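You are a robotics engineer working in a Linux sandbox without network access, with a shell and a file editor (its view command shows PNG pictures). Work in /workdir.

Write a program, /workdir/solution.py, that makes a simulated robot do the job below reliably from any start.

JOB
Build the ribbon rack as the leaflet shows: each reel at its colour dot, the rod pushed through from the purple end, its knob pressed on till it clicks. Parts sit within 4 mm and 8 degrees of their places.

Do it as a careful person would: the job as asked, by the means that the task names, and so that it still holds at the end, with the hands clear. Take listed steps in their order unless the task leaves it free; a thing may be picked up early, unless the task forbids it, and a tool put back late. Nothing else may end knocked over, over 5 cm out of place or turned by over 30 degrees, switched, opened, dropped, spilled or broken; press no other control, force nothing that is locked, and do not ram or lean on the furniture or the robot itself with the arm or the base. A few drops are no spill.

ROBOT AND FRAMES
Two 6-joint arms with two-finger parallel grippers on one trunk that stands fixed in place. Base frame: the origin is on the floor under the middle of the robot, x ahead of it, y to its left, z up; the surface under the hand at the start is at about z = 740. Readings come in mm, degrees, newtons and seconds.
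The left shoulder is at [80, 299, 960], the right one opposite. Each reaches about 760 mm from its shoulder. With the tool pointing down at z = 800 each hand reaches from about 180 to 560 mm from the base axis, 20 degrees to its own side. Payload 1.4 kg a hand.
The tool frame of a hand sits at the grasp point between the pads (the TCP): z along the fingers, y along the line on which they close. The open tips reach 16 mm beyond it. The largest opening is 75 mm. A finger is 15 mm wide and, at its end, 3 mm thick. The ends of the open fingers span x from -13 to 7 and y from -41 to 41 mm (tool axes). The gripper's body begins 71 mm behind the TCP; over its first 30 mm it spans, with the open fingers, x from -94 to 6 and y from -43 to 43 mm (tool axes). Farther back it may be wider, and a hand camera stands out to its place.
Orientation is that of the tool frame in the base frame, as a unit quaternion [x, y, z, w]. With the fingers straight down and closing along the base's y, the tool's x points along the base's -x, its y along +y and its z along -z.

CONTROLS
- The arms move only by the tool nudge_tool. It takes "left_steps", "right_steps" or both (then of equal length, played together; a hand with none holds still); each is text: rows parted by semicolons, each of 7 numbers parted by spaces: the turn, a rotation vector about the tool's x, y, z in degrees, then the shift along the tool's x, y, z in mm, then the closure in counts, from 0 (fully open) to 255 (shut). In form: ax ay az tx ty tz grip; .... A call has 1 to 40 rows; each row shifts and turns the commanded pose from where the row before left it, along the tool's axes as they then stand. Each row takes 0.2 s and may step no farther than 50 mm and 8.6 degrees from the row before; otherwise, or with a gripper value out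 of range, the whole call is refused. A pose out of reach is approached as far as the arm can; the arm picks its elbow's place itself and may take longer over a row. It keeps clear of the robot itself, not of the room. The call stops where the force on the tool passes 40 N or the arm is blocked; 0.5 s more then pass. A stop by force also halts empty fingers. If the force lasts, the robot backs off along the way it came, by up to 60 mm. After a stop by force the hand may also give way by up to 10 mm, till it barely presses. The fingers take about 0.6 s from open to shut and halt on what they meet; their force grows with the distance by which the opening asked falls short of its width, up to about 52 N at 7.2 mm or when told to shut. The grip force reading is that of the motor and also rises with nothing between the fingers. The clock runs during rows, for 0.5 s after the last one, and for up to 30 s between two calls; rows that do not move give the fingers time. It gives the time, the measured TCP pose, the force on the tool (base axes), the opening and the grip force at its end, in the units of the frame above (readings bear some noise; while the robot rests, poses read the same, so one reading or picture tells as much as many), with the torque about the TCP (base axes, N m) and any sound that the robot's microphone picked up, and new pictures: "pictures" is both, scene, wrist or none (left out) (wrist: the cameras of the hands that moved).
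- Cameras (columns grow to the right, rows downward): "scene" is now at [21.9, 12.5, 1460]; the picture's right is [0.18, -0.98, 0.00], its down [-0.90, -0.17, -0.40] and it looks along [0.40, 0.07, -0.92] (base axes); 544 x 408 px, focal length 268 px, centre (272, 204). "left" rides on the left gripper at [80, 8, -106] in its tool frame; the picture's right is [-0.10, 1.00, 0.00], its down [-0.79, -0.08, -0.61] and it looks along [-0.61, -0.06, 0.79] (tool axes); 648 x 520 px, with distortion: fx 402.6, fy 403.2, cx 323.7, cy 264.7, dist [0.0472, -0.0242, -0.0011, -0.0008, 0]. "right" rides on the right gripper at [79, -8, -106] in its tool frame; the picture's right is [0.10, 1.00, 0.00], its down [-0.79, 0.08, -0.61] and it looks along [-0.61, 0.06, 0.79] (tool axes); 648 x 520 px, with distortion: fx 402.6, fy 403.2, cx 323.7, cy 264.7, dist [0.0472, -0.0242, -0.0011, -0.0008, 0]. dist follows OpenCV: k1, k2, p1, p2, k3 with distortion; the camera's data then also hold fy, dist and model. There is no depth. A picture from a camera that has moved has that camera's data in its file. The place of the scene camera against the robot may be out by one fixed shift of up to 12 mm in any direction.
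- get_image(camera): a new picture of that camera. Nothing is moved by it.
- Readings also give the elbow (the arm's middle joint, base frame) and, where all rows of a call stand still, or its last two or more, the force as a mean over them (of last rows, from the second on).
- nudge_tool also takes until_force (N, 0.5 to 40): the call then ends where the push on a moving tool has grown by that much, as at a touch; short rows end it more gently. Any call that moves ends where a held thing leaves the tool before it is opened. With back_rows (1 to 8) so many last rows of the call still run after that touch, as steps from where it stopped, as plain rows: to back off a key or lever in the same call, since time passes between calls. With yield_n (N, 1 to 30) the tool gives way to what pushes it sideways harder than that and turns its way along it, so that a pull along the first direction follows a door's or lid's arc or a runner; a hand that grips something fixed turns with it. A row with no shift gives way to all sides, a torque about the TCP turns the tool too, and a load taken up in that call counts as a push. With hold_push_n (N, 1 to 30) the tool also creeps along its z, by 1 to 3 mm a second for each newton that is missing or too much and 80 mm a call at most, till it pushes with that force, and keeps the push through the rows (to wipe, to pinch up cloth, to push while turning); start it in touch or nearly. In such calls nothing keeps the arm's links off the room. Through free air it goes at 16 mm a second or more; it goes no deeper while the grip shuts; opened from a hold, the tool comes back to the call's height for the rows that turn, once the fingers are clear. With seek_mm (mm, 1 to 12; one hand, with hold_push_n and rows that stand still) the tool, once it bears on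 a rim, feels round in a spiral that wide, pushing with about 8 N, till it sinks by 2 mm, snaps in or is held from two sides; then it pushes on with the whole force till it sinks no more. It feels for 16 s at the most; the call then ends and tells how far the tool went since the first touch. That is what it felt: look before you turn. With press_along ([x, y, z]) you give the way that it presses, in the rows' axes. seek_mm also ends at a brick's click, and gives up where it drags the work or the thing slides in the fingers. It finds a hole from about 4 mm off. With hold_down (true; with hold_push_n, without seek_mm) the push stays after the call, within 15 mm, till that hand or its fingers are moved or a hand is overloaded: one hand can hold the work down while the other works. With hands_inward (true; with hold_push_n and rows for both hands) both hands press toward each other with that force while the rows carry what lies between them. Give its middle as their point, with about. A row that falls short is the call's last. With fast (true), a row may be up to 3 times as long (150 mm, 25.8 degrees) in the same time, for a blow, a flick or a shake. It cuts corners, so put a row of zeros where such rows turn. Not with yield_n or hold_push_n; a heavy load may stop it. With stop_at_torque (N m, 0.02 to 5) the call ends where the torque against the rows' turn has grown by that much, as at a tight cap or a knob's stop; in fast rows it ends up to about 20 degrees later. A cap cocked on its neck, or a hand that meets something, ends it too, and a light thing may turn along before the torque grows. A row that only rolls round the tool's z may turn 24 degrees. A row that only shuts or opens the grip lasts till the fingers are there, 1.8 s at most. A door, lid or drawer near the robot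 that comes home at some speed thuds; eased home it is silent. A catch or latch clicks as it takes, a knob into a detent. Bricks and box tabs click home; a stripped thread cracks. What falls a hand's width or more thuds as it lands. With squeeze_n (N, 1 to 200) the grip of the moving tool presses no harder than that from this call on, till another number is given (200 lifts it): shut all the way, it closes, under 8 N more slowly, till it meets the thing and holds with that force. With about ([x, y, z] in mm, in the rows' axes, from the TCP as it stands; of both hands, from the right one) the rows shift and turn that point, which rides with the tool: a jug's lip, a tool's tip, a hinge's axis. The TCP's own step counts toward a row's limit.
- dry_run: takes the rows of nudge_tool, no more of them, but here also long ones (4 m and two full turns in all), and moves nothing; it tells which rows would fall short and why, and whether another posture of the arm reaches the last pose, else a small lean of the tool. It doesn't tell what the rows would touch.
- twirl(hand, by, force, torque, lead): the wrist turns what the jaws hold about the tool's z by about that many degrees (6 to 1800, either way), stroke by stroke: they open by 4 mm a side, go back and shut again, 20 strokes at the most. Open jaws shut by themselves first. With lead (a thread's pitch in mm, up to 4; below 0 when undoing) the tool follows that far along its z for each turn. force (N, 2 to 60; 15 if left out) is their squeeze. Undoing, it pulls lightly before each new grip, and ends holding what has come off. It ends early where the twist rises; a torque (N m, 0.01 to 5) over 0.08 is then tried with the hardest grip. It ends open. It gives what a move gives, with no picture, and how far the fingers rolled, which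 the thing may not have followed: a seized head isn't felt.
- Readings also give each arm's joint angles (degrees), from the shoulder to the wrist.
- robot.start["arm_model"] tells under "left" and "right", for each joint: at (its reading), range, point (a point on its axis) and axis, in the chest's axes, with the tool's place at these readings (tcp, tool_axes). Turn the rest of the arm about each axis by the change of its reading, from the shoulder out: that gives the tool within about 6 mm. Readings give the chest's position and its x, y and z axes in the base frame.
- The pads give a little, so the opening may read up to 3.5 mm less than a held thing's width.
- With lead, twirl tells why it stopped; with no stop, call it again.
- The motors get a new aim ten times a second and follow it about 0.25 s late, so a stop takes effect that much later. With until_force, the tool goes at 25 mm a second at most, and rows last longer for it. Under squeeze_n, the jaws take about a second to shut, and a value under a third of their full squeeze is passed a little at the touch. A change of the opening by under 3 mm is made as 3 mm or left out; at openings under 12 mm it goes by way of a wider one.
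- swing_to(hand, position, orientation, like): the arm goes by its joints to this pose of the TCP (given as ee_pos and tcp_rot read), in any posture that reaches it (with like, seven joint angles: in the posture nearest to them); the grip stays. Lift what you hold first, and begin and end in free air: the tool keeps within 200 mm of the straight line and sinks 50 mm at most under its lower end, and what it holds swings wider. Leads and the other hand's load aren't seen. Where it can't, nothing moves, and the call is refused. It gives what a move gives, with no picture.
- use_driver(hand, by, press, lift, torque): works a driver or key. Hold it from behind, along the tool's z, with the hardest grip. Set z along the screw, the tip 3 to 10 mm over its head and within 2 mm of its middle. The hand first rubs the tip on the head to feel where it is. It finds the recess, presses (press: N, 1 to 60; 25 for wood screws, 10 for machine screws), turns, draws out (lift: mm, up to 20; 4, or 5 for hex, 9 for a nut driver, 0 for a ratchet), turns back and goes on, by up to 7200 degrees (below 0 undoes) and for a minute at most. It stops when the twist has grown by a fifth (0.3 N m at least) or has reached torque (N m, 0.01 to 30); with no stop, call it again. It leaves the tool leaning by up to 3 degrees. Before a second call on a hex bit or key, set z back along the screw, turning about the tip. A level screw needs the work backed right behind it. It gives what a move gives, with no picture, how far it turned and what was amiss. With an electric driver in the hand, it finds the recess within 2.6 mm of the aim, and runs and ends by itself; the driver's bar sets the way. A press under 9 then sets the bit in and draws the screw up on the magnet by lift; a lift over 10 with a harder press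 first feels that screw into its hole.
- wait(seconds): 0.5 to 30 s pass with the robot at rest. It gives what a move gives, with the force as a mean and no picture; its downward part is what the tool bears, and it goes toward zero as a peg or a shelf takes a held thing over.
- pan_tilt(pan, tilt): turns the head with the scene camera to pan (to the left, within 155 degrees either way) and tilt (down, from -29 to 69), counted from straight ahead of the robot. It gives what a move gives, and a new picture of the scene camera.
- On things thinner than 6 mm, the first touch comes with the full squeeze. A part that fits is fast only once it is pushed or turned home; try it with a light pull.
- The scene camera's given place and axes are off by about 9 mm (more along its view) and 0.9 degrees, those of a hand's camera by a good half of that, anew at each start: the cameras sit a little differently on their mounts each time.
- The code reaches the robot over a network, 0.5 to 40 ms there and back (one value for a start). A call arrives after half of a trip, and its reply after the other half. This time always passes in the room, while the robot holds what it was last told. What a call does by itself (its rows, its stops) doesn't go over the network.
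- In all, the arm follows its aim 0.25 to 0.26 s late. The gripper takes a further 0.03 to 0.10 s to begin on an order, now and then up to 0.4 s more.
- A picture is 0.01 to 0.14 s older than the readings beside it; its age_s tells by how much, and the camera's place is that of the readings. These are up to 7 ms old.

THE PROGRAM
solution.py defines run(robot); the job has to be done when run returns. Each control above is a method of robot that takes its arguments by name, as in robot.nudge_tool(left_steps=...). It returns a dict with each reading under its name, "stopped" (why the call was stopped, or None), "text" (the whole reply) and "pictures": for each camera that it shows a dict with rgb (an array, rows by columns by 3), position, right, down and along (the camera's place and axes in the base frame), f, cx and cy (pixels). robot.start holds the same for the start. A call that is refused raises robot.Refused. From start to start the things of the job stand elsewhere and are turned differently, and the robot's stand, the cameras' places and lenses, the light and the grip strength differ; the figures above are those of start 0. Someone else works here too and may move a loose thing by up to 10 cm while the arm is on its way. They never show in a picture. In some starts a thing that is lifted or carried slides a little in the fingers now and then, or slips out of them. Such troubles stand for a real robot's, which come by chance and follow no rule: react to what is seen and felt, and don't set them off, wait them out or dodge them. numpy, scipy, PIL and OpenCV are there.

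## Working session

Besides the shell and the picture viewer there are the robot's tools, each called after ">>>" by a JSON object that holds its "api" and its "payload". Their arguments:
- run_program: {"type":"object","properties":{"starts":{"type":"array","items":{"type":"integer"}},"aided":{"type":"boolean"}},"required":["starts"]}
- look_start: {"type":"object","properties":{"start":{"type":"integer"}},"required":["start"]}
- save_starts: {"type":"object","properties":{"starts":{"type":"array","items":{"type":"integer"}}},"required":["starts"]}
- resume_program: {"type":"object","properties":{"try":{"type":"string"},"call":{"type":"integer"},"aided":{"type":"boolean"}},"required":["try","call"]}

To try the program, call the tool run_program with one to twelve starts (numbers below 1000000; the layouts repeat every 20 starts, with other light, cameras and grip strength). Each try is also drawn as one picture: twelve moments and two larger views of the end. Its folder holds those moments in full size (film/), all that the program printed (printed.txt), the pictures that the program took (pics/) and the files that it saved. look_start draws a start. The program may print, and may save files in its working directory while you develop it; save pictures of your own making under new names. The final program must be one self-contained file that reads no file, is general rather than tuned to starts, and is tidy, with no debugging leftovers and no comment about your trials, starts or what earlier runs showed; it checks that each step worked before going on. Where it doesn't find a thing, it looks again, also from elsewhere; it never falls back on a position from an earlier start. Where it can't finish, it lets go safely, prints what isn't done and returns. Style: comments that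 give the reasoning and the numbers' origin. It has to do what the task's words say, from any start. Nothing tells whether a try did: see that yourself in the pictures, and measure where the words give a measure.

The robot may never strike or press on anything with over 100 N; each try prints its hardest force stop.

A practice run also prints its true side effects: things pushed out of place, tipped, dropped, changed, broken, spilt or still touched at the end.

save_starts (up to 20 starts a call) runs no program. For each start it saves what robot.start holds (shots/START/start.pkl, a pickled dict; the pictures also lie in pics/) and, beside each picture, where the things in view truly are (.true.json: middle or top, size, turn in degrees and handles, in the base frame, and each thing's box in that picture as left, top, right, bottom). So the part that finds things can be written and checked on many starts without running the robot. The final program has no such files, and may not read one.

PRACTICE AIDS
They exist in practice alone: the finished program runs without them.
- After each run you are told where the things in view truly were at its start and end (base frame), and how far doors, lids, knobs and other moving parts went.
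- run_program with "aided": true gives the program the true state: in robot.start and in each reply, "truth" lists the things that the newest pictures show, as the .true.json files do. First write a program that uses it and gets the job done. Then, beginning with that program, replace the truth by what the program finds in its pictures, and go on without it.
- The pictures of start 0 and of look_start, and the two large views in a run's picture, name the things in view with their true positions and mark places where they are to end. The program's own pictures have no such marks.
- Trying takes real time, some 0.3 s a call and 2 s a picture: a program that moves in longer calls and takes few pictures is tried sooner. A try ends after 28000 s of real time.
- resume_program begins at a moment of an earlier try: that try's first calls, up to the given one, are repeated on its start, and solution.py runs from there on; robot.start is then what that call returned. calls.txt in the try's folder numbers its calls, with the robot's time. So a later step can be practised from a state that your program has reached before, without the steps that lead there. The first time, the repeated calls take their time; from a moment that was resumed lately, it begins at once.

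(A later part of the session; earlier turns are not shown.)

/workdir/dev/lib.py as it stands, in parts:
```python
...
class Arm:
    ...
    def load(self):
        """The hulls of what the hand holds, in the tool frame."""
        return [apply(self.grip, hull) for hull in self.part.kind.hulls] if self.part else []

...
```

```bash
cd /workdir; cat dev/mk.sh dev/wrap.py dev/exp4.py dev/res.sh dev/lg.sh dev/ed.py dev/v.py dev/dbg.py; ls runs; ls runs/014* | head -30
```

```text
#!/bin/bash
# mk.sh [extra files]: dev build -> solution.py ; dev/lib.py is the bare build
cd /workdir; cat dev/src/*.py > dev/lib.py; cat dev/lib.py "$@" dev/wrap.py > solution.py; python -m py_compile solution.py

# ======================================================== dev logging (not part of the program)
import pickle as _pk, time as _tm, traceback as _tb
np.set_printoptions(suppress=True, linewidth=220, precision=2)
_LOG = open('log.txt', 'w'); _VIEWS = []; _N = [0]
def log(*a): print(f'[{_N[0]}]', *a, file=_LOG, flush=True)
class _Robot:
    def __init__(s, r): s._r = r; s.start = r.start; s.Refused = r.Refused; s.truth = r.start.get('truth')
    def __getattr__(s, k):
        f = getattr(s._r, k)
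        def g(**kw):
            _snap(); _N[0] += 1
            r = f(**kw)
            if r.get('truth'): s.truth = r['truth']
            extra = [l for l in r.get('text', '').split('\n') if l and not l.startswith(('time', 'left_', 'right_', 'chest', 'head pan', 'left joints allow', 'right joints allow', 'taken'))]
            if k != 'get_image' and (extra or r.get('stopped')): log('  >>', k, r.get('stopped'), '|'.join(extra)[:400])
            return r
        return g
_V0 = View.__init__
def _vinit(s, pic):
    _V0(s, pic); s.n = _N[0]; s.pic = {k: v for k, v in pic.items() if k != 'rgb'}; s.marks = []; _VIEWS.append(s)
View.__init__ = _vinit
_F0 = Fit.__init__
def _finit(s, sights, T, *a, **k):
    _F0(s, sights, T, *a, **k)
    for v, shape in sights:
        P, e, n, w = find_edges(v, s.pose, shape, 2)
        if len(P):
            uv = v.project(s.pose, P); v.marks.append((uv, (abs(np.sum((uv - e) * n, 1)) < 1) & (w > .15), s.pose, v.pose.copy()))
Fit.__init__ = _finit
_JL = []
_P0 = Cell.play
def _play(s, aims, pressing=False, **o):
    pre = {a: (a.motors(), a.aim.copy()) for a in aims}; r = False
    try: _P0(s, aims, pressing, **o); r = True
    finally:
      for a in aims: _JL.append(dict(n=_N[0], side=a.side, q0=pre[a][0], a0=pre[a][1], aims=np.array(aims[a]), q=a.motors(), ok=r, o=o, pressing=pressing, W=np.r_[a.read('wrist_force'), a.read('ft_torque')], J=a.chain(a.q())[1], T=a.pose(), t=s.reading['time']))
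Cell.play = _play
_run = run
def run(robot):
    try: _run(_Robot(robot))
    except Exception: log(_tb.format_exc()); print(_tb.format_exc()[-600:])
    finally:
        _pk.dump([dict(n=v.n, pic=v.pic, rgb=cv2.imencode('.png', v.rgb.astype(np.uint8))[1], pose=v.pose, free=cv2.imencode('.png', v.free)[1], marks=v.marks) for v in _VIEWS], open('views.pkl', 'wb'))
        _pk.dump(_JL, open('joints.pkl', 'wb')); _snap(); _pk.dump(_STATES, open('states.pkl', 'wb'))
# ---- checkpoints: the job's state as it stands after each call (taken just before the next one)
import io as _io, base64 as _b64
_KINDS = {k.name: k for k in [END_PLATE, DIVIDER, ROD, KNOB, *REELS.values()]}
_STATES = {}; _JOB = []
_C0 = Cell.__init__
def _cinit(s, robot): _C0(s, robot); _JOB[:] = [s]
Cell.__init__ = _cinit
def _snap():
    if not _JOB: return
    j = _JOB[0]
    def part(p): return None if p is None else (p.kind.name, {k: v for k, v in p.__dict__.items() if k != 'kind'})
    arms = [dict({k: v for k, v in a.__dict__.items() if k not in ('cell', 'robot', 'part')}, part=part(a.part)) for a in j.arms]
    rest = {k: v for k, v in j.__dict__.items() if k not in ('robot', 'reading', 'arms', 'left', 'right', 'built', 'loose') and not callable(v)}
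    try: _STATES[_N[0]] = _pk.dumps(dict(arms=arms, rest=rest, built=[part(p) for p in j.built], loose=[part(p) for p in j.loose], reading={k: v for k, v in j.reading.items() if k not in ('pictures', 'truth')}))
    except Exception as e: pass
def restore(robot, blob, n):
    st = _pk.loads(_b64.b64decode(blob)); _N[0] = n
    def part(p):
        if p is None: return None
        q = Part.__new__(Part); q.__dict__.update(p[1]); q.kind = _KINDS[p[0]]; return q
    robot.start = dict(st['reading'], **{k: v for k, v in robot.start.items() if k not in ('arm_model',)})
    j = Job(robot); j.__dict__.update(st['rest']); j.built = [part(p) for p in st['built']]; j.loose = [part(p) for p in st['loose']]
    for a, d in zip(j.arms, st['arms']): a.__dict__.update(d); a.part = part(d['part'])
    return j
def run(robot):
    job=Job(robot); L,R=job.arms
    b=[t['centre'] for t in robot.start['truth'] if t['name']=='rack base'][0]; job.base=shift(b[0],b[1],765.5)
    for arm in job.arms: log('mount',arm.find_mount(robot.start['pictures'][arm.side]),six(arm.mount))
    for arm in job.arms:
        job.park(job.other(arm)); log('cal',job.calibrate(arm),arm.offsets,arm.moved)
    for arm,ts in ((R,((-30,-250),(110,-60))),(L,((-20,230),(110,120)))):
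        job.park(job.other(arm))
        for x,y in ts: job.view_from(arm,np.array([b[0]+x,b[1]+y,760]),0,0,300,18)
    lay={END_PLATE:[(-81,-255,764),(19,-305,764)],DIVIDER:[(-81,-205,764),(-81,-305,764),(19,-205,764),(19,-255,764)],ROD:[(134,-28,766)],KNOB:[(134,158,759)],
         REELS['purple']:[(-71,180,776)],REELS['red']:[(-71,230,776)],REELS['green']:[(-71,280,776)],REELS['yellow']:[(34,230,776)],REELS['blue']:[(34,280,776)]}
    job.find=lambda k: Part(k,shift(np.array(lay[k].pop(0))+[b[0],b[1],0]))
    job.build()
    job.view_from(L,job.base[:3,3],0,25,260)
#!/bin/bash
# res.sh RUN CALL 'python statements using job' : dev build that resumes from a checkpoint
cd /workdir; python - "$@" > /tmp/res.py <<'P'
import sys,pickle,base64
run,n,code=sys.argv[1],int(sys.argv[2]),sys.argv[3]
S=pickle.load(open(f'runs/{run}/states.pkl','rb'))
print(f"def run(robot):\n    job=restore(robot,{base64.b64encode(S[n])!r},{n}); L,R=job.arms\n"+''.join('    '+l+'\n' for l in code.split('\n')))
P
dev/mk.sh /tmp/res.py
#!/bin/bash
# lg.sh run-glob pattern : compact log
for d in /workdir/runs/$1*; do echo "== $(basename $d)"; grep -E "${2:-.}" $d/log.txt | cut -c1-${3:-220} | sed 's/  */ /g; s/\[ /[/g; s/ \]/]/g; s/np.float64//g'; done
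def sub(f,a,b,n=1):
    f='/workdir/dev/src/'+{'1':'1_geo.py','2':'2_vision.py','3':'3_shapes.py','4':'4_arm.py','5':'5_find.py','6':'6_cell.py','7':'7_job.py'}.get(str(f),str(f))
    s=open(f).read(); assert a in s,(f,a); open(f,'w').write(s.replace(a,b,n))
#!/usr/bin/env python3
"""v.py run cols scale n[:x0,y0,x1,y1] ...   montage of logged views with fitted outlines -> pics/a.png"""
import sys,pickle,cv2,numpy as np
sys.path.insert(0,'/workdir/dev')
from bundle import mont
V=pickle.load(open(f'/workdir/runs/{sys.argv[1]}/views.pkl','rb'))
if len(sys.argv)<3: print([v['n'] for v in V]); sys.exit()
cols,sc=int(sys.argv[2]),float(sys.argv[3]); ims=[]
for a in sys.argv[4:]:
    n,*c=a.split(':'); raw=n.endswith('r'); n=n.rstrip('r'); v=min(V[::-1],key=lambda v:abs(v['n']-int(n))) if n[0]!='i' else V[int(n[1:])]
    im=cv2.imdecode(v['rgb'],1)[...,::-1]; fr=cv2.imdecode(v['free'],0)
    im=cv2.resize((255*(im/255.)**.8).astype(np.uint8),None,fx=sc,fy=sc,interpolation=cv2.INTER_CUBIC if sc>1 else cv2.INTER_AREA)
    if not raw:
        cv2.drawContours(im,[(c_*sc).astype(np.int32) for c_ in cv2.findContours(1-fr,cv2.RETR_LIST,cv2.CHAIN_APPROX_SIMPLE)[0]],-1,(255,200,0),1)
        for uv,good,*_ in v['marks'][-8:]:
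            for p,g in zip(uv,good): cv2.circle(im,tuple(np.round(((p+.5)*sc-.5)*16).astype(int)),16,(0,255,0) if g else (255,0,255),-1,cv2.LINE_AA,4)
    if 'dist' in v['pic']: im=im[::-1,::-1]
    if c: x0,y0,x1,y1=[int(int(x)*sc) for x in c[0].split(',')]; im=im[y0:y1,x0:x1]
    im=np.ascontiguousarray(im); cv2.putText(im,str(v['n']),(3,18),0,.6,(0,255,255),2); ims.append(im)
mont(ims,cols,'/workdir/pics/a.png')
import pickle,sys
sys.path.insert(0,'/workdir/dev')
from lib import *
from bundle import mont
np.set_printoptions(suppress=True,precision=2,linewidth=200)
def load(run):
    out={}
    for v in pickle.load(open(f'/workdir/runs/{run}/views.pkl','rb')):
        w=View(dict(v['pic'],rgb=cv2.imdecode(v['rgb'],1))); w.pose=v['pose']; w.free=cv2.imdecode(v['free'],0); w.marks=v['marks']; w.n=v['n']; w.hand='dist' in v['pic']; out[v['n']]=w
    return out
def draw(v,items,sc=3,half=(60,90),centre=None,gamma=.8,label=None):
    """items: (T,shape) or (T,points); crop around the first item"""
    im=cv2.resize((255*(v.rgb/255.)**gamma).astype(np.uint8),None,fx=sc,fy=sc,interpolation=cv2.INTER_CUBIC if sc>1 else cv2.INTER_AREA)
    for T,sh in items:
        if callable(sh):
            P,e,n,w=find_edges(v,T,sh,2); uv=v.project(T,P); good=(abs(np.sum((uv-e)*n,1))<1)&(w>.15)
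        else: uv=v.project(T,sh); good=np.ones(len(uv),bool)
        if centre is None and len(uv): centre=(uv.min(0)+uv.max(0))/2
        for p,g in zip(uv,good): cv2.circle(im,tuple(np.round(((p+.5)*sc-.5)*16).astype(int)),18,(0,255,0) if g else (255,0,255),-1,cv2.LINE_AA,4)
    if half: im=cv2.getRectSubPix(im,(int(2*half[0]*sc),int(2*half[1]*sc)),tuple(float(round(c*sc)) for c in centre))
    im=np.ascontiguousarray(im[::-1,::-1,::-1]); cv2.putText(im,str(label or v.n),(3,18),0,.6,(0,255,255),2); return im
def show(ims,cols): mont(ims,cols,'/workdir/pics/a.png')
002_start0
003_start0
004_start0
005_start0
006_start0
006_start1
006_start3
007_start1
008_start1
008_start4
009_start1
010_start0
010_start1
010_start16
011_start1
012_start0
012_start16
013_start0
013_start1
013_start11
014_start0
015_start0
016_start0
017_start0
018_start0
calls.txt
film
film.png
joints.pkl
log.txt
pics
printed.txt
solution.py
states.pkl
views.pkl
```

View /workdir/start0/pics/000_scene.png

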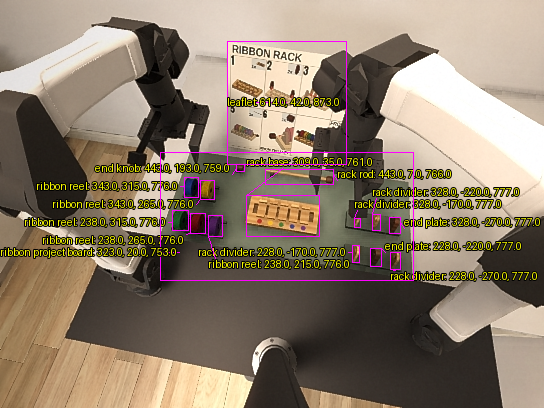

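```bash
cd /workdir; dev/lg.sh 013 "PLATE|REEL|tap|home|Trouble" 130 | head -150
```

```text
== 013_start0
[35] PLATE 0 5
[61] tap [-0.02 -0.37 1.75 -0.98 0.7 -0.14] -> [0.03 -0.23] -1.5 [-0.6 0.1 0.9]
[69] tap [1.8 1.73 7.15 0.22 0.05 0.01] -> [0.46 -0.26] -2.7 [-0.9 -0.2 0.7]
[71] home [0.25 0.02 1.94 0.2 0.1 -0.07] [1.9 1.5 4.9]
[74] PLATE 5 0
[94] tap [1.68 1.39 4.08 0.1 -0.18 0.07] -> [-0.94 -0.82] -7.6 [0.5 0.1 0.2]
[96] home [0.28 0.01 1.12 -0.2 0.34 0.15] [0.1 0.8 9.2]
[99] PLATE 1 0
[124] tap [1.28 1.36 4.28 -0.85 -0.77 -1.09] -> [-0.42 -0.79] -3.8 [-0.3 0. -0.1]
[126] home [-0.11 0.11 2.63 0.05 0.27 -0.13] [0. 0.4 5.3]
[129] PLATE 2 0
[151] tap [0.89 1.02 3.39 -0.43 -0.03 -0.93] -> [1.11 1.26] 1.3 [-1. -1.7 4.1]
[159] tap [1.66 1.75 3.48 -1.01 0.78 0.45] -> [-0.03 -0.33] -7.5 [-1.3 -0.1 0.8]
[161] home [-0.11 0.08 2.82 -0.53 0.44 0.02] [1. -0.8 5.4]
[164] PLATE 3 0
[192] tap [1.1 2.03 4.81 -1.07 -0.75 -0.6] -> [-1.45 -0.82] -7.2 [-0.8 -1. 0.8]
[194] home [-0.44 0.03 2.29 -0.11 -0.12 0.05] [0.4 1. 3.7]
[197] PLATE 4 0
[217] tap [0.89 1.08 2.47 0.11 -0.03 0.9] -> [-0.5 -0.18] -2.0 [-1.5 -0.4 2.7]
[221] tap [0.79 1.32 2.11 -0.53 0.69 0.63] -> [-0.43 0.23] -5.7 [-0.9 -1.3 0.3]
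[223] home [0.1 0.17 2.5 -0.22 0.23 0.17] [0.9 -0.4 4.1]
[226] REEL red
[245] tap [1.1 -0.74 2.44 0.03 0.28 -0.77] -> [-2.64 1.76] -8.1 [-0.1 -0.3 -0.5]
[247] home [1.27 -0.12 -1.99 -0.04 -0.16 -0.29] [0.1 -0.6 5.1]
[250] REEL yellow
[272] tap [0.7 -0.03 4.98 0.71 0.81 -0.11] -> [-2.83 2.68] -10.3 [0.2 0.2 0.9]
[274] home [0.32 0.07 0.4 0.23 0.24 0.13] [0.7 0.2 6.9]
[277] REEL green
[293] tap [1.04 -0.28 3.03 0.21 0.64 0.03] -> [-2.18 2.54] -9.1 [0.2 -0.4 0.8]
[295] home [0.23 0.77 0.69 -0.02 -0.1 0.05] [1.1 -1.4 6.8]
[298] REEL blue
[315] tap [0.86 -0.29 4.06 0.63 0.46 0.62] -> [-1.98 2.49] -6.9 [-0.6 0.7 -0.4]
[317] home [0.43 0.42 0.75 -0. 0.21 -0.04] [1.1 -0.1 7.]
[320] REEL purple
[338] tap [0.82 -0.7 4.17 0.2 0.13 -0.07] -> [-1.56 1.43] -1.6 [0.3 -0.7 3.6]
[344] tap [0.64 -1.01 4.74 0.19 0.48 -0.17] -> [-1.64 1.46] -2.5 [-1.1 0.7 4.2]
[352] tap [0.58 0.99 2.75 0.76 0.14 0.58] -> [-1.14 2.83] -2.2 [-1. 1. 2.1]
[360] tap [-0.29 -1.36 1.68 0.13 0.64 0.27] -> [-3.17 1.72] -8.1 [-1. 0.3 0.1]
[362] home [0.96 -0.04 -0.44 -0.14 -0.28 -0.04] [1.4 0.5 3.9]
 raise Trouble(f'the {kind.name} is not to be made out in the fingers')
<run_path>.Trouble: the rod is not to be made out in the fingers
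== 013_start1
[35] PLATE 0 None
[55] tap [1.09 0.43 2.09 -0.22 0.51 -0.41] -> [-1.05 -0.7] -5.7 [-0.6 0.2 0.1]
[57] home [0.38 -0.07 1.38 0.39 -0.27 0.16] [1.5 1. 3.1]
[80] tap [1.35 -0.48 3.35 0.27 0.12 0.19] -> [-0.92 0.17] -7.9 [-0.4 0.5 -0.9]
[82] home [0.17 -0.26 1.23 -0.05 0.3 -0.45] [-0.7 -0.3 2.6]
[85] PLATE 5 0
[109] tap [0.83 0.62 2.78 -0.53 0.45 -0.39] -> [-0.85 -0.7] -6.4 [-0.5 -1. 0.8]
[111] home [-0.25 -0.04 0.91 0.05 -0.05 0.14] [2.3 1.4 3.1]
[114] PLATE 1 30
[139] tap [2.06 2.2 6.67 -0.71 0.88 -0.08] -> [0.73 0.54] -3.2 [0.2 1.6 2.4]
[141] home [1.54 1.24 10.97 0.18 -0.26 -0.14] [0.2 0. 4.5]
[143] home [2.02 1.38 10.88 0.18 -0.44 0.41] [-1.5 -1.4 7.5]
[148] tap [1.09 1.02 4.49 0.39 -0.37 -0.84] -> [-0.85 -0.72] -4.6 [-1.7 -1.2 0.8]
[150] home [-1.2 -0.08 -1.58 0.11 0.13 -0.07] [0.8 1.4 3.5]
[153] PLATE 2 20
[176] tap [3.85 3.99 6.6 -0.28 0.51 -0.28] -> [3.09 2.98] 0.9 [1.1 1.5 7.4]
[184] tap [0.39 0.5 2.21 -0.94 1.2 0.11] -> [-0.69 -0.18] -10.3 [0.4 2. 0.9]
[186] home [-0.12 0.11 2.35 0.16 -0.18 -0.03] [0.7 0.6 3.4]
[189] PLATE 3 15
[214] tap [2.19 1.7 3.87 0.07 -0.14 -0.1] -> [1.12 0.5] 0.3 [-2.7 -3.2 2.5]
[222] tap [0.66 0.07 0.56 0.03 -0.11 -0.66] -> [0.48 -0.09] -1.6 [-1. 0.6 2.2]
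[228] tap [1.72 1.05 2.77 0.25 -0.36 0.63] -> [1.68 0.98] -0.5 [-1.2 -0.5 1.3]
[236] tap [1.87 3.22 5.25 0.59 -0.14 0.61] -> [1.82 3.18] -0.5 [-2.8 -1.6 2.2]
[241] tap [0.28 1.33 2.98 0.4 0.05 0.57] -> [0.92 1.97] -0.3 [-0.9 -1.5 2.]
[246] tap [1.11 0.87 5.13 0.74 -0.61 -0.39] -> [0.91 0.68] -0.8 [-2. -2.2 2.3]
[254] tap [2.27 0.64 1.68 0.53 -0.79 0.02] -> [2.98 1.39] -0.4 [-0.4 0.1 2.7]
[262] tap [-0.75 1.26 2.05 1.02 -0.27 0.27] -> [0.67 2.72] -0.0 [0.4 -0.4 2.1]
[266] tap [1.15 1.3 5.33 0.65 -0.4 0.36] -> [1.92 2.19] -0.0 [-1. -1.8 0.2]
[274] tap [0.84 0.62 2.55 0.1 0.03 0.35] -> [2.24 2.11] 0.3 [1. 0.5 2.4]
 self.fit_plate(END_PLATE if slot in (0, 5) else DIVIDER, slot)
 raise Trouble(f'the {arm.part.kind.name} does not go in')
<run_path>.Trouble: the divider does not go in
== 013_start11
[35] PLATE 0 None
[56] tap [0.71 0.19 3.12 -0.01 0.19 0.15] -> [-0.55 -0.47] -1.7 [-0.6 0.1 0.7]
[61] tap [1.08 0.54 4.35 0.2 -0.06 0.05] -> [-0.7 -0.45] -3.5 [-1.7 -0.7 -0.2]
[63] home [0.43 -0.16 1.14 0.11 -0.02 -0.13] [-0.8 1.3 6.3]
[93] tap [2.24 -0.59 2.94 -0.42 0.94 -0.4] -> [0.65 -0.15] -6.4 [-0.6 1. 1.1]
[95] home [2.42 -0.46 -1.35 0.46 0.31 0.05] [-0.1 0.2 5.]
[98] PLATE 5 15
[120] tap [1.72 0.84 3.53 -0.09 0.53 -0.04] -> [-0.52 -0.42] -6.2 [-1.9 -1.3 -1.3]
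[122] home [-0.02 -0.13 0.52 0.25 0.03 0.14] [0.9 0. 2.8]
[125] PLATE 1 35
[154] tap [2.15 1.82 4.09 -0.85 0.55 0.55] -> [2.1 2.08] 3.4 [-1.6 -1.4 4.1]
[162] tap [3.48 2.9 11.06 -0.66 0.44 0.56] -> [3.84 2.99] 9.9 [-3.3 -1.6 5.7]
[170] tap [5.22 3.71 10.55 -0.27 -0.12 -0.33] -> [6.27 2.77] 9.7 [-4.2 -3.4 6.9]
[178] tap [4.22 4.67 10.72 -0.04 -0.67 -1.37] -> [5.35 3.22] 9.4 [-3.8 -2.9 7.2]
[186] tap [3.23 4.05 9.85 -1.33 -2.48 -0.97] -> [3.01 4.24] 8.8 [-2.7 -1.9 8.7]
[194] tap [4.91 3.94 10.26 -0.1 -2.06 -0.82] -> [5.22 3.4] 8.7 [-2.2 -1.6 9.2]
[202] tap [6.66 3.8 9.87 0.62 -2.99 -1.09] -> [6.82 3.24] 8.7 [-2.3 -0.1 10.4]
[210] tap [4.04 4.82 8.71 0.82 -2.47 -0.14] -> [4.62 5.] 8.0 [-2.3 -1.8 10.5]
[218] tap [4.84 3.99 9.71 1.83 -2.76 -0.76] -> [4.77 3.8] 8.8 [-3.4 -1.5 10.7]
[226] tap [4.85 2.38 9.23 1.93 -2.01 0.05] -> [5.3 2.73] 9.0 [-2.5 -0.5 13.4]
 self.fit_plate(END_PLATE if slot in (0, 5) else DIVIDER, slot)
 raise Trouble(f'the {arm.part.kind.name} does not go in')
<run_path>.Trouble: the divider does not go in
```

```bash
cd /workdir; dev/lg.sh 013_start11 "." 170 | sed -n '/PLATE 1/,/\[170\]/p'; python dev/v.py 013_start11; ls runs/013_start11/film; python dev/v.py 013_start11 2 0.8 148 155 163 219
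```

```text
[125] PLATE 1 35
[129] refine divider [-4.68 -1.43 -0.29 -0.15 -0. -1.03] 50 1.0 [1.7 0.22 0.93 0.33 0.5 0.42]
[138] took divider 5.7 [-1.2 -0.32 1.14 0.13 1.07 0.45]
[144] base [0.48 -1.71 -1.9 -0.26 0.03 -0.3] 111 0.94 [0.5 0.31 0.42 0.23 0.25 0.23]
[144] base [2.05 1.33 -1.44 0.28 -0.08 0.32] 187 1.0 [0.33 0.78 1.22 0.37 0.42 0.28]
[144] grip divider [0.62 -0.07 -0.74 -0.03 -0.6 0.03] 50 0.57 [0.88 0.14 0.72 0.18 1.72 0.19]
[148] base [1.87 1.36 3.23 0.6 -0.92 0.5] 121 0.81 [0.21 0.1 0.17 0.16 0.2 0.2]
[154] tap [2.15 1.82 4.09 -0.85 0.55 0.55] -> [2.1 2.08] 3.4 [-1.6 -1.4 4.1]
[156] base [0.84 0.1 0.86 0.02 -0.39 -0.2] 127 0.83 [0.22 0.09 0.16 0.15 0.2 0.21]
[162] tap [3.48 2.9 11.06 -0.66 0.44 0.56] -> [3.84 2.99] 9.9 [-3.3 -1.6 5.7]
[164] base [-0.65 -0.01 -0.33 -0.04 0.36 -0.1] 121 0.92 [0.25 0.09 0.16 0.17 0.24 0.29]
[170] tap [5.22 3.71 10.55 -0.27 -0.12 -0.33] -> [6.27 2.77] 9.7 [-4.2 -3.4 6.9]
[0, 0, 3, 5, 7, 9, 11, 13, 16, 18, 20, 22, 24, 26, 28, 30, 33, 35, 39, 48, 49, 53, 58, 63, 71, 82, 83, 87, 95, 103, 111, 112, 116, 122, 129, 143, 144, 148, 156, 164, 172, 180, 188, 196, 204, 212, 220]
00_0s.png
01_21s.png
02_41s.png
03_67s.png
04_85s.png
05_104s.png
06_124s.png
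07_149s.png
08_175s.png
09_219s.png
10_258s.png
11_297s.png
```

View /workdir/pics/a.png

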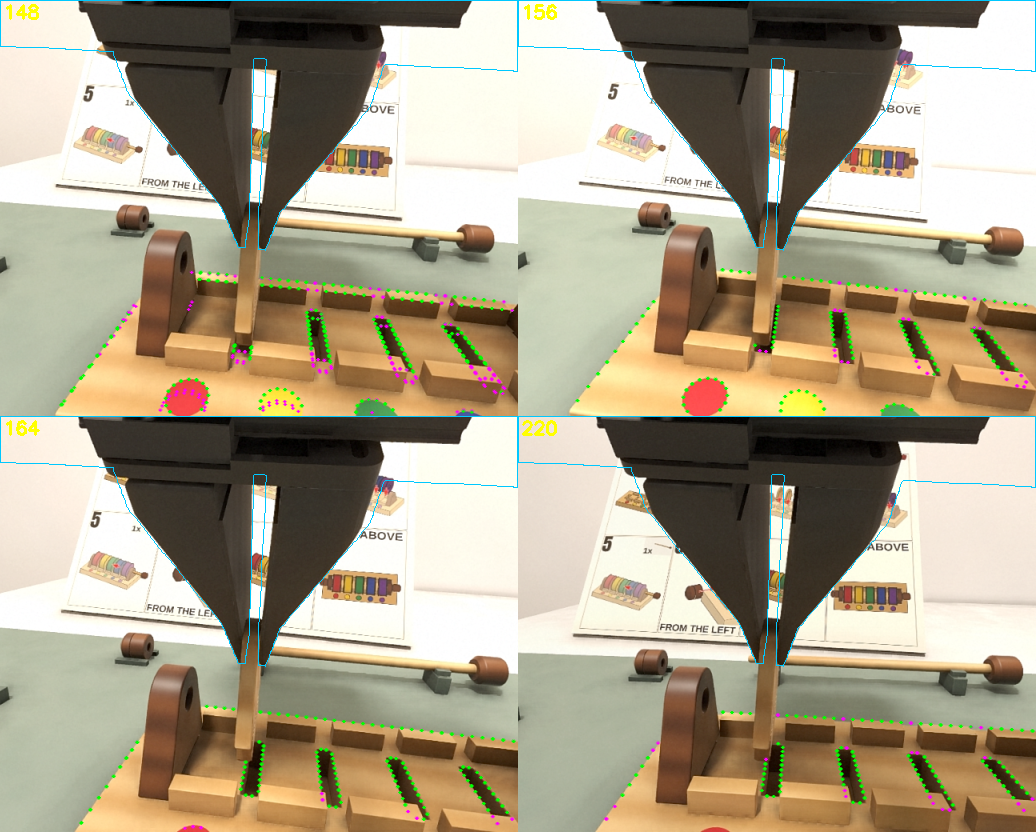

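```bash
cd /workdir; python - <<'P'
import json,glob
for f in sorted(glob.glob('shots/0/pics/*.true.json'))[:3]:
    d=json.load(open(f)); d=d if isinstance(d,list) else d.get('things',d)
    seen=set()
    for t in d:
        if t['name'] not in seen: print({k:v for k,v in t.items() if k!='box'}); seen.add(t['name'])
    break
P
ls shots/0/pics; cat runs/018_start0/printed.txt | head -40; dev/lg.sh 015 "rod|aimed|grip|took|refine" 170 | head -40
```

```text
{'name': 'rack divider', 'centre': [228.0, -170.0, 777.0], 'size': [6.0, 46.0, 54.0], 'yaw': -90.0, 'tilt': 0, 'foot_top_z': [750.0, 804.0]}
{'name': 'end plate', 'centre': [228.0, -220.0, 777.0], 'size': [12.0, 46.0, 54.0], 'yaw': -90.0, 'tilt': 0, 'foot_top_z': [750.0, 804.0]}
{'name': 'ribbon reel', 'centre': [238.0, 265.0, 776.0], 'size': [54.0, 54.0, 22.0], 'yaw': 179.0, 'tilt': 90, 'foot_top_z': [749.0, 803.0]}
{'name': 'rack rod', 'centre': [443.0, 7.0, 766.0], 'size': [22.0, 22.0, 208.0], 'yaw': 0.0, 'tilt': 90, 'foot_top_z': [753.0, 779.0]}
{'name': 'end knob', 'centre': [443.0, 193.0, 759.0], 'size': [22.0, 22.0, 22.0], 'yaw': -93.0, 'tilt': 90, 'foot_top_z': [748.0, 770.0]}
{'name': 'rack base', 'centre': [309.0, 35.0, 761.0], 'size': [200.0, 88.0, 27.0], 'yaw': -90.0, 'tilt': 0, 'foot_top_z': [748.0, 775.0]}
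{'name': 'ribbon project board', 'centre': [323.0, 20.0, 753.0], 'size': [700.0, 330.0, 26.0], 'yaw': -90.0, 'tilt': 0, 'foot_top_z': [740.0, 766.0]}
{'name': 'leaflet', 'centre': [614.0, 42.0, 873.0], 'size': [420.0, 193.0, 265.0], 'yaw': -92.0, 'tilt': 0, 'foot_top_z': [740.0, 1005.0]}
000_left.json
000_left.png
000_left.true.json
000_right.json
000_right.png
000_right.true.json
000_scene.json
000_scene.png
000_scene.true.json
~~~~~~~~~~~^^
  File "solution.py", line 1216, in press_knob
    self.squeeze()
    ~~~~~~~~~~~~^^
  File "solution.py", line 1176, in squeeze
    self.play(aims, True)
    ~~~~~~~~~^^^^^^^^^^^^
  File "solution.py", line 1274, in _play
    try: _P0(s, aims, pressing, **o); r = True
         ~~~^^^^^^^^^^^^^^^^^^^^^^^^
  File "solution.py", line 809, in play
    raise Trouble(reply['stopped'] or 'a move fell short')
<run_path>.Trouble: stopped in row 4 (left hand): the force on the tool passed its limit at 40 N (the readings are from after the stop); the commanded pose is now the measured one

== 015_start0
[430] refine knob [-2.26 -1.55 -3.73 0.01 0. 0.] 44 0.96 [0.21 1.07 0.68 0.3 0.01 1.12]
[437] took knob 25.6 [-0.6 0.22 0.18 -0.04 0.35 0.09]
```

```bash
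cd /workdir; dev/lg.sh 014 "." 170 | head -60;  dev/lg.sh 018 "press|aimed|touched|>>" 190 | head -30
```

```text
== 014_start0
[367] ROD
[367] pitch 0 up 6.0
[371] refine rod [-2.35 -1.81 -0.95 0.24 -0. 0.07] 117 0.91 [0.18 1.17 0.63 0.31 0.01 0.12]
[375] took rod 20.4 [0.6 0.45 -0.85 0.15 -0.4 -0.22]
[380] grip rod [0.15 2.17 -0.58 -0.58 0. -0.23] 64 0.96 [0.16 1.14 0.45 0.49 0.2 0.25]
[382] base [0.81 1.49 -0.83 0.36 -0.11 0.04] 196 0.82 [0.38 0.82 1. 0.27 0.44 0.25]
[383] base [-3.55 -1.71 -1.33 -0.07 0.25 0.25] 98 0.82 [0.81 4.15 0.95 0.44 0.44 0.45]
[389] base [-0.41 1.44 -0.05 -0.1 0.25 0.13] 95 0.83 [0.65 2.97 0.68 0.38 0.41 0.41]
[394] aimed [0.72 -9.81 -0.21 0.51 0.3 0.5]
[396] base [4.43 1.5 0.2 0.51 -0.24 -0.61] 194 0.82 [0.37 0.82 0.98 0.28 0.44 0.25]
[396] rod [1.65 -178.78 -0.91 0.63 0.9 1.17] base moved [-0.35 -0.21 -0.38 -0.02 0.37 -0.27] [-0.1 -0.1 -0.6]
[398] base [4.81 1.73 0.7 0.57 -0.29 -0.4] 196 0.82 [0.38 0.79 0.95 0.26 0.43 0.25]
[398] rod [0.11 -149.92 1.93 0.13 -0.03 -0.12] base moved [0.03 0.01 0.13 0.04 0.32 -0.06] [1.4 0. -0.6]
[400] base [4.68 1.91 0.55 0.6 -0.4 -0.4] 195 0.82 [0.38 0.8 0.97 0.27 0.43 0.25]
[400] rod [1.19 -121.77 -0.05 0.24 -0.01 -0.28] base moved [-0.1 0.18 -0.04 0.07 0.21 -0.06] [-0.3 -0.7 1.]
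[402] base [4.76 1.92 0.62 0.55 -0.44 -0.36] 199 0.84 [0.38 0.84 0.99 0.27 0.43 0.25]
[402] rod [1.41 -92.52 0.18 0.22 0.02 -0.12] base moved [-0.02 0.19 0.03 0.02 0.17 -0.03] [-1.1 -0.2 -0.9]
[404] base [4.74 1.72 0.51 0.55 -0.48 -0.34] 198 0.83 [0.37 0.81 0.97 0.27 0.44 0.25]
[404] rod [1.84 -63.85 0.5 0.05 -0.25 -0.07] base moved [-0.04 -0.01 -0.08 0.03 0.13 -0.] [0.4 -0.3 0.]
[406] base [5.08 1.58 0.04 0.34 -0.48 -0.41] 197 0.82 [0.38 0.84 1. 0.27 0.44 0.27]
[406] rod [2.3 -38.53 -0.07 -0.33 0.32 -0.8] base moved [0.31 -0.15 -0.54 -0.19 0.12 -0.07] [-2. -5.7 6.3]
[408] base [6.26 1.06 -0.16 0.17 -1.81 0.09] 172 0.79 [0.34 0.9 1.16 0.33 0.46 0.22]
[408] rod [2.52 -12.29 0.28 -0.74 0.55 -0.95] base moved [1.51 -0.71 -0.85 -0.37 -1.21 0.42] [-1.5 -3.5 3.]
[410] base [5. 1.45 0.26 0.35 -0.33 -0.28] 177 0.8 [0.37 0.84 1.07 0.31 0.44 0.23]
[410] rod [0.99 -3.3 0.46 -0.78 1.22 -0.88] base moved [0.22 -0.29 -0.31 -0.18 0.27 0.06] [-0.3 -3.9 3.7]
[412] base [4.18 2.75 1.86 0.87 -1.01 -0.16] 179 0.81 [0.36 0.85 1.06 0.32 0.44 0.23]
[412] rod [-0.16 -2.48 0.84 -0.51 0.89 -0.66] base moved [-0.59 1.01 1.22 0.34 -0.4 0.18] [-0.9 -2.3 4.6]
[414] base [4.8 1.41 0.39 0.37 -0.44 -0.35] 181 0.81 [0.37 0.85 1.07 0.32 0.44 0.24]
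[414] rod [0.18 -2.81 0.24 -0.67 1. -0.54] base moved [0.02 -0.32 -0.19 -0.16 0.16 -0.01] [-0.8 -2.7 4.7]
[416] base [4.58 1.64 0.39 0.46 -0.46 -0.48] 180 0.81 [0.37 0.84 1.06 0.31 0.46 0.26]
[416] rod [0.01 -2.48 0.01 -0.55 0.8 -0.51] base moved [-0.2 -0.08 -0.2 -0.06 0.15 -0.14] [-0.4 -3.3 4.7]
[418] base [4.76 2.46 1.7 0.87 -1.04 -0.07] 172 0.78 [0.34 0.84 1.04 0.31 0.44 0.24]
[418] rod [0.27 -2.11 0.22 -0.43 0.73 -0.5] base moved [-0. 0.71 1.05 0.34 -0.44 0.26] [-0.8 -2.4 5.6]
[420] base [4.66 1.41 0. 0.36 -0.32 -0.55] 173 0.78 [0.36 0.82 1.03 0.3 0.47 0.26]
[420] rod [0.43 -2.08 0.21 -0.46 0.65 -0.46] base moved [-0.12 -0.3 -0.57 -0.17 0.28 -0.21] [0.2 -1.9 4.2]
[421] KNOB
[421] pitch 0 up 7.769781887329941
[425] refine knob [-1.01 2.54 -0.45 0.01 -0. 0.26] 22 0.48 [0.32 1.26 0.89 0.5 0.01 1.67]
[425] Traceback (most recent call last):
 File "solution.py", line 1262, in run
 try: _run(_Robot(robot))
 ~~~~^^^^^^^^^^^^^^^
 File "solution.py", line 1218, in run
 job.thread_rod(); job.press_knob()
 ~~~~~~~~~~~~~~^^
 File "solution.py", line 1148, in press_knob
 self.take_round(arm, part, 4.5, (0, 10, 35))
 ~~~~~~~~~~~~~~~^^^^^^^^^^^^^^^^^^^^^^^^^^^^^
 File "solution.py", line 1088, in take_round
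 self.take(arm, part, shift(0, y, up) @ aspect, 5, aside)
 ~~~~~~~~~^^^^^^^^^^^^^^^^^^^^^^^^^^^^^^^^^^^^^^^^^^^^^^^
 File "solution.py", line 935, in take
 self.refine(arm, part)
 ~~~~~~~~~~~^^^^^^^^^^^
 File "solution.py", line 927, in refine
 raise Trouble(f'the {part.kind.name} is not where it was')
<run_path>.Trouble: the knob is not where it was
== 018_start0
[461] aimed [0. 17.33 -0.43 -0.44 -0.8 0.08] 19.42542776316479
[462] touched [-1.92 2.57 -0.78 0.76 -0.94 0.43] 4.751529742728773 [0.3 1.2 0.5] [0. -1.1 0.7]
[464] press 2.0 [-1.5 0.9 -0.1] [1.44 -4.08 2.07 -1.23 -0.16 -0.19] [0.2 -0.6 -0.8] [0.3 1.35 0.48 0.41 0.01 -0.03]
[465] press 4.0 [-0.6 3.9 0.2] [0.91 -6.28 2.09 -0.78 -0.23 -0.19] [0.2 -3.5 -0.9] [0.15 3.41 1.1 0.56 0.01 -0.11]
[466] press 6.0 [0.7 6.5 -0.5] [0.3 -6.1 1.64 -0.34 -0.13 -0.14] [-1.9 -8. 0.3] [0.11 5.84 0.82 0.48 0.06 0.07]
[467] press 8.0 [-0.2 9.8 2.5] [-0.13 -6.59 0.52 -0.13 0.03 -0.04] [-1.1 -9.3 0.6] [-0.29 6.97 0.89 0.14 0.22 0.05]
[468] press 10.0 [-0.1 11.8 3.8] [-0.17 -7.06 0.54 0.05 0.08 0.23] [-0.7 -13. 1.1] [-0.1 7.44 0.97 0.15 0.15 -0.01]
[469] press 12.0 [-0.4 14. 3.7] [-0.12 -7.49 0.65 -0.01 0.06 0.16] [-0.9 -15.2 0.9] [-0.15 7.81 1.11 0.18 0.07 0.05]
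[470] >> nudge_tool None heard: snap
[470] press 14.0 [-1.6 17.2 5.2] [0.2 -8.7 1.17 -0.16 -0.06 -0.06] [-1.7 -15.4 1.6] [0.19 8.79 1.15 0.19 -0.01 0.]
[471] press 16.0 [-1.7 20.5 4.9] [0.16 -9.18 1.37 -0.26 -0.01 -0.04] [-1.5 -18.7 1.4] [0.23 9.33 1.07 0.12 -0.04 -0.07]
[472] press 18.0 [-1.3 22.7 7.1] [0.33 -9.58 1.37 -0.23 -0.06 -0.03] [-1.5 -21.2 2.4] [0.52 9.97 1.17 0.16 -0.16 -0.03]
[473] press 20.0 [-0.8 24.2 5.7] [0.39 -10.02 1.57 -0.24 -0.05 0.03] [-2. -22.8 3.6] [0.57 10.44 1.14 0.18 -0.14 0.]
[474] press 22.0 [-1.6 26.2 6.8] [0.35 -10.39 1.82 -0.27 -0.04 -0.01] [-2.1 -26.3 4.8] [0.85 11.02 1.29 0.12 -0.15 -0.01]
[475] press 24.0 [-1.6 29.6 8.9] [0.5 -11. 1.78 -0.05 0.01 0.19] [-2.3 -28.3 4.1] [1.28 11.77 1.34 0.05 -0.05 -0.05]
[476] press 26.0 [-1.1 30.9 9.] [0.64 -11.49 1.95 -0.03 -0.09 0.2] [-1.8 -29. 4.6] [1.5 12.16 1.47 0.12 -0.05 -0.03]
[477] press 28.0 [-2.2 32. 9.5] [0.57 -12.19 2.01 -0.07 -0.13 0.08] [-1.9 -29.9 5.1] [1.33 12.82 1.77 0.25 -0.1 -0.]
[478] press 30.0 [-2.1 35.6 11.] [0.73 -12.72 1.65 -0.01 -0.2 0.01] [-2.7 -33.4 5.9] [1.44 13.3 1.87 0.18 -0.15 -0.02]
[479] >> nudge_tool stopped in row 4 (left hand): the force on the tool passed its limit at 40 N (the readings are from after the stop); the commanded pose is now the measured one stops so
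 job.press_knob()
 File "solution.py", line 1216, in press_knob
 try: _P0(s, aims, pressing, **o); r = True
```

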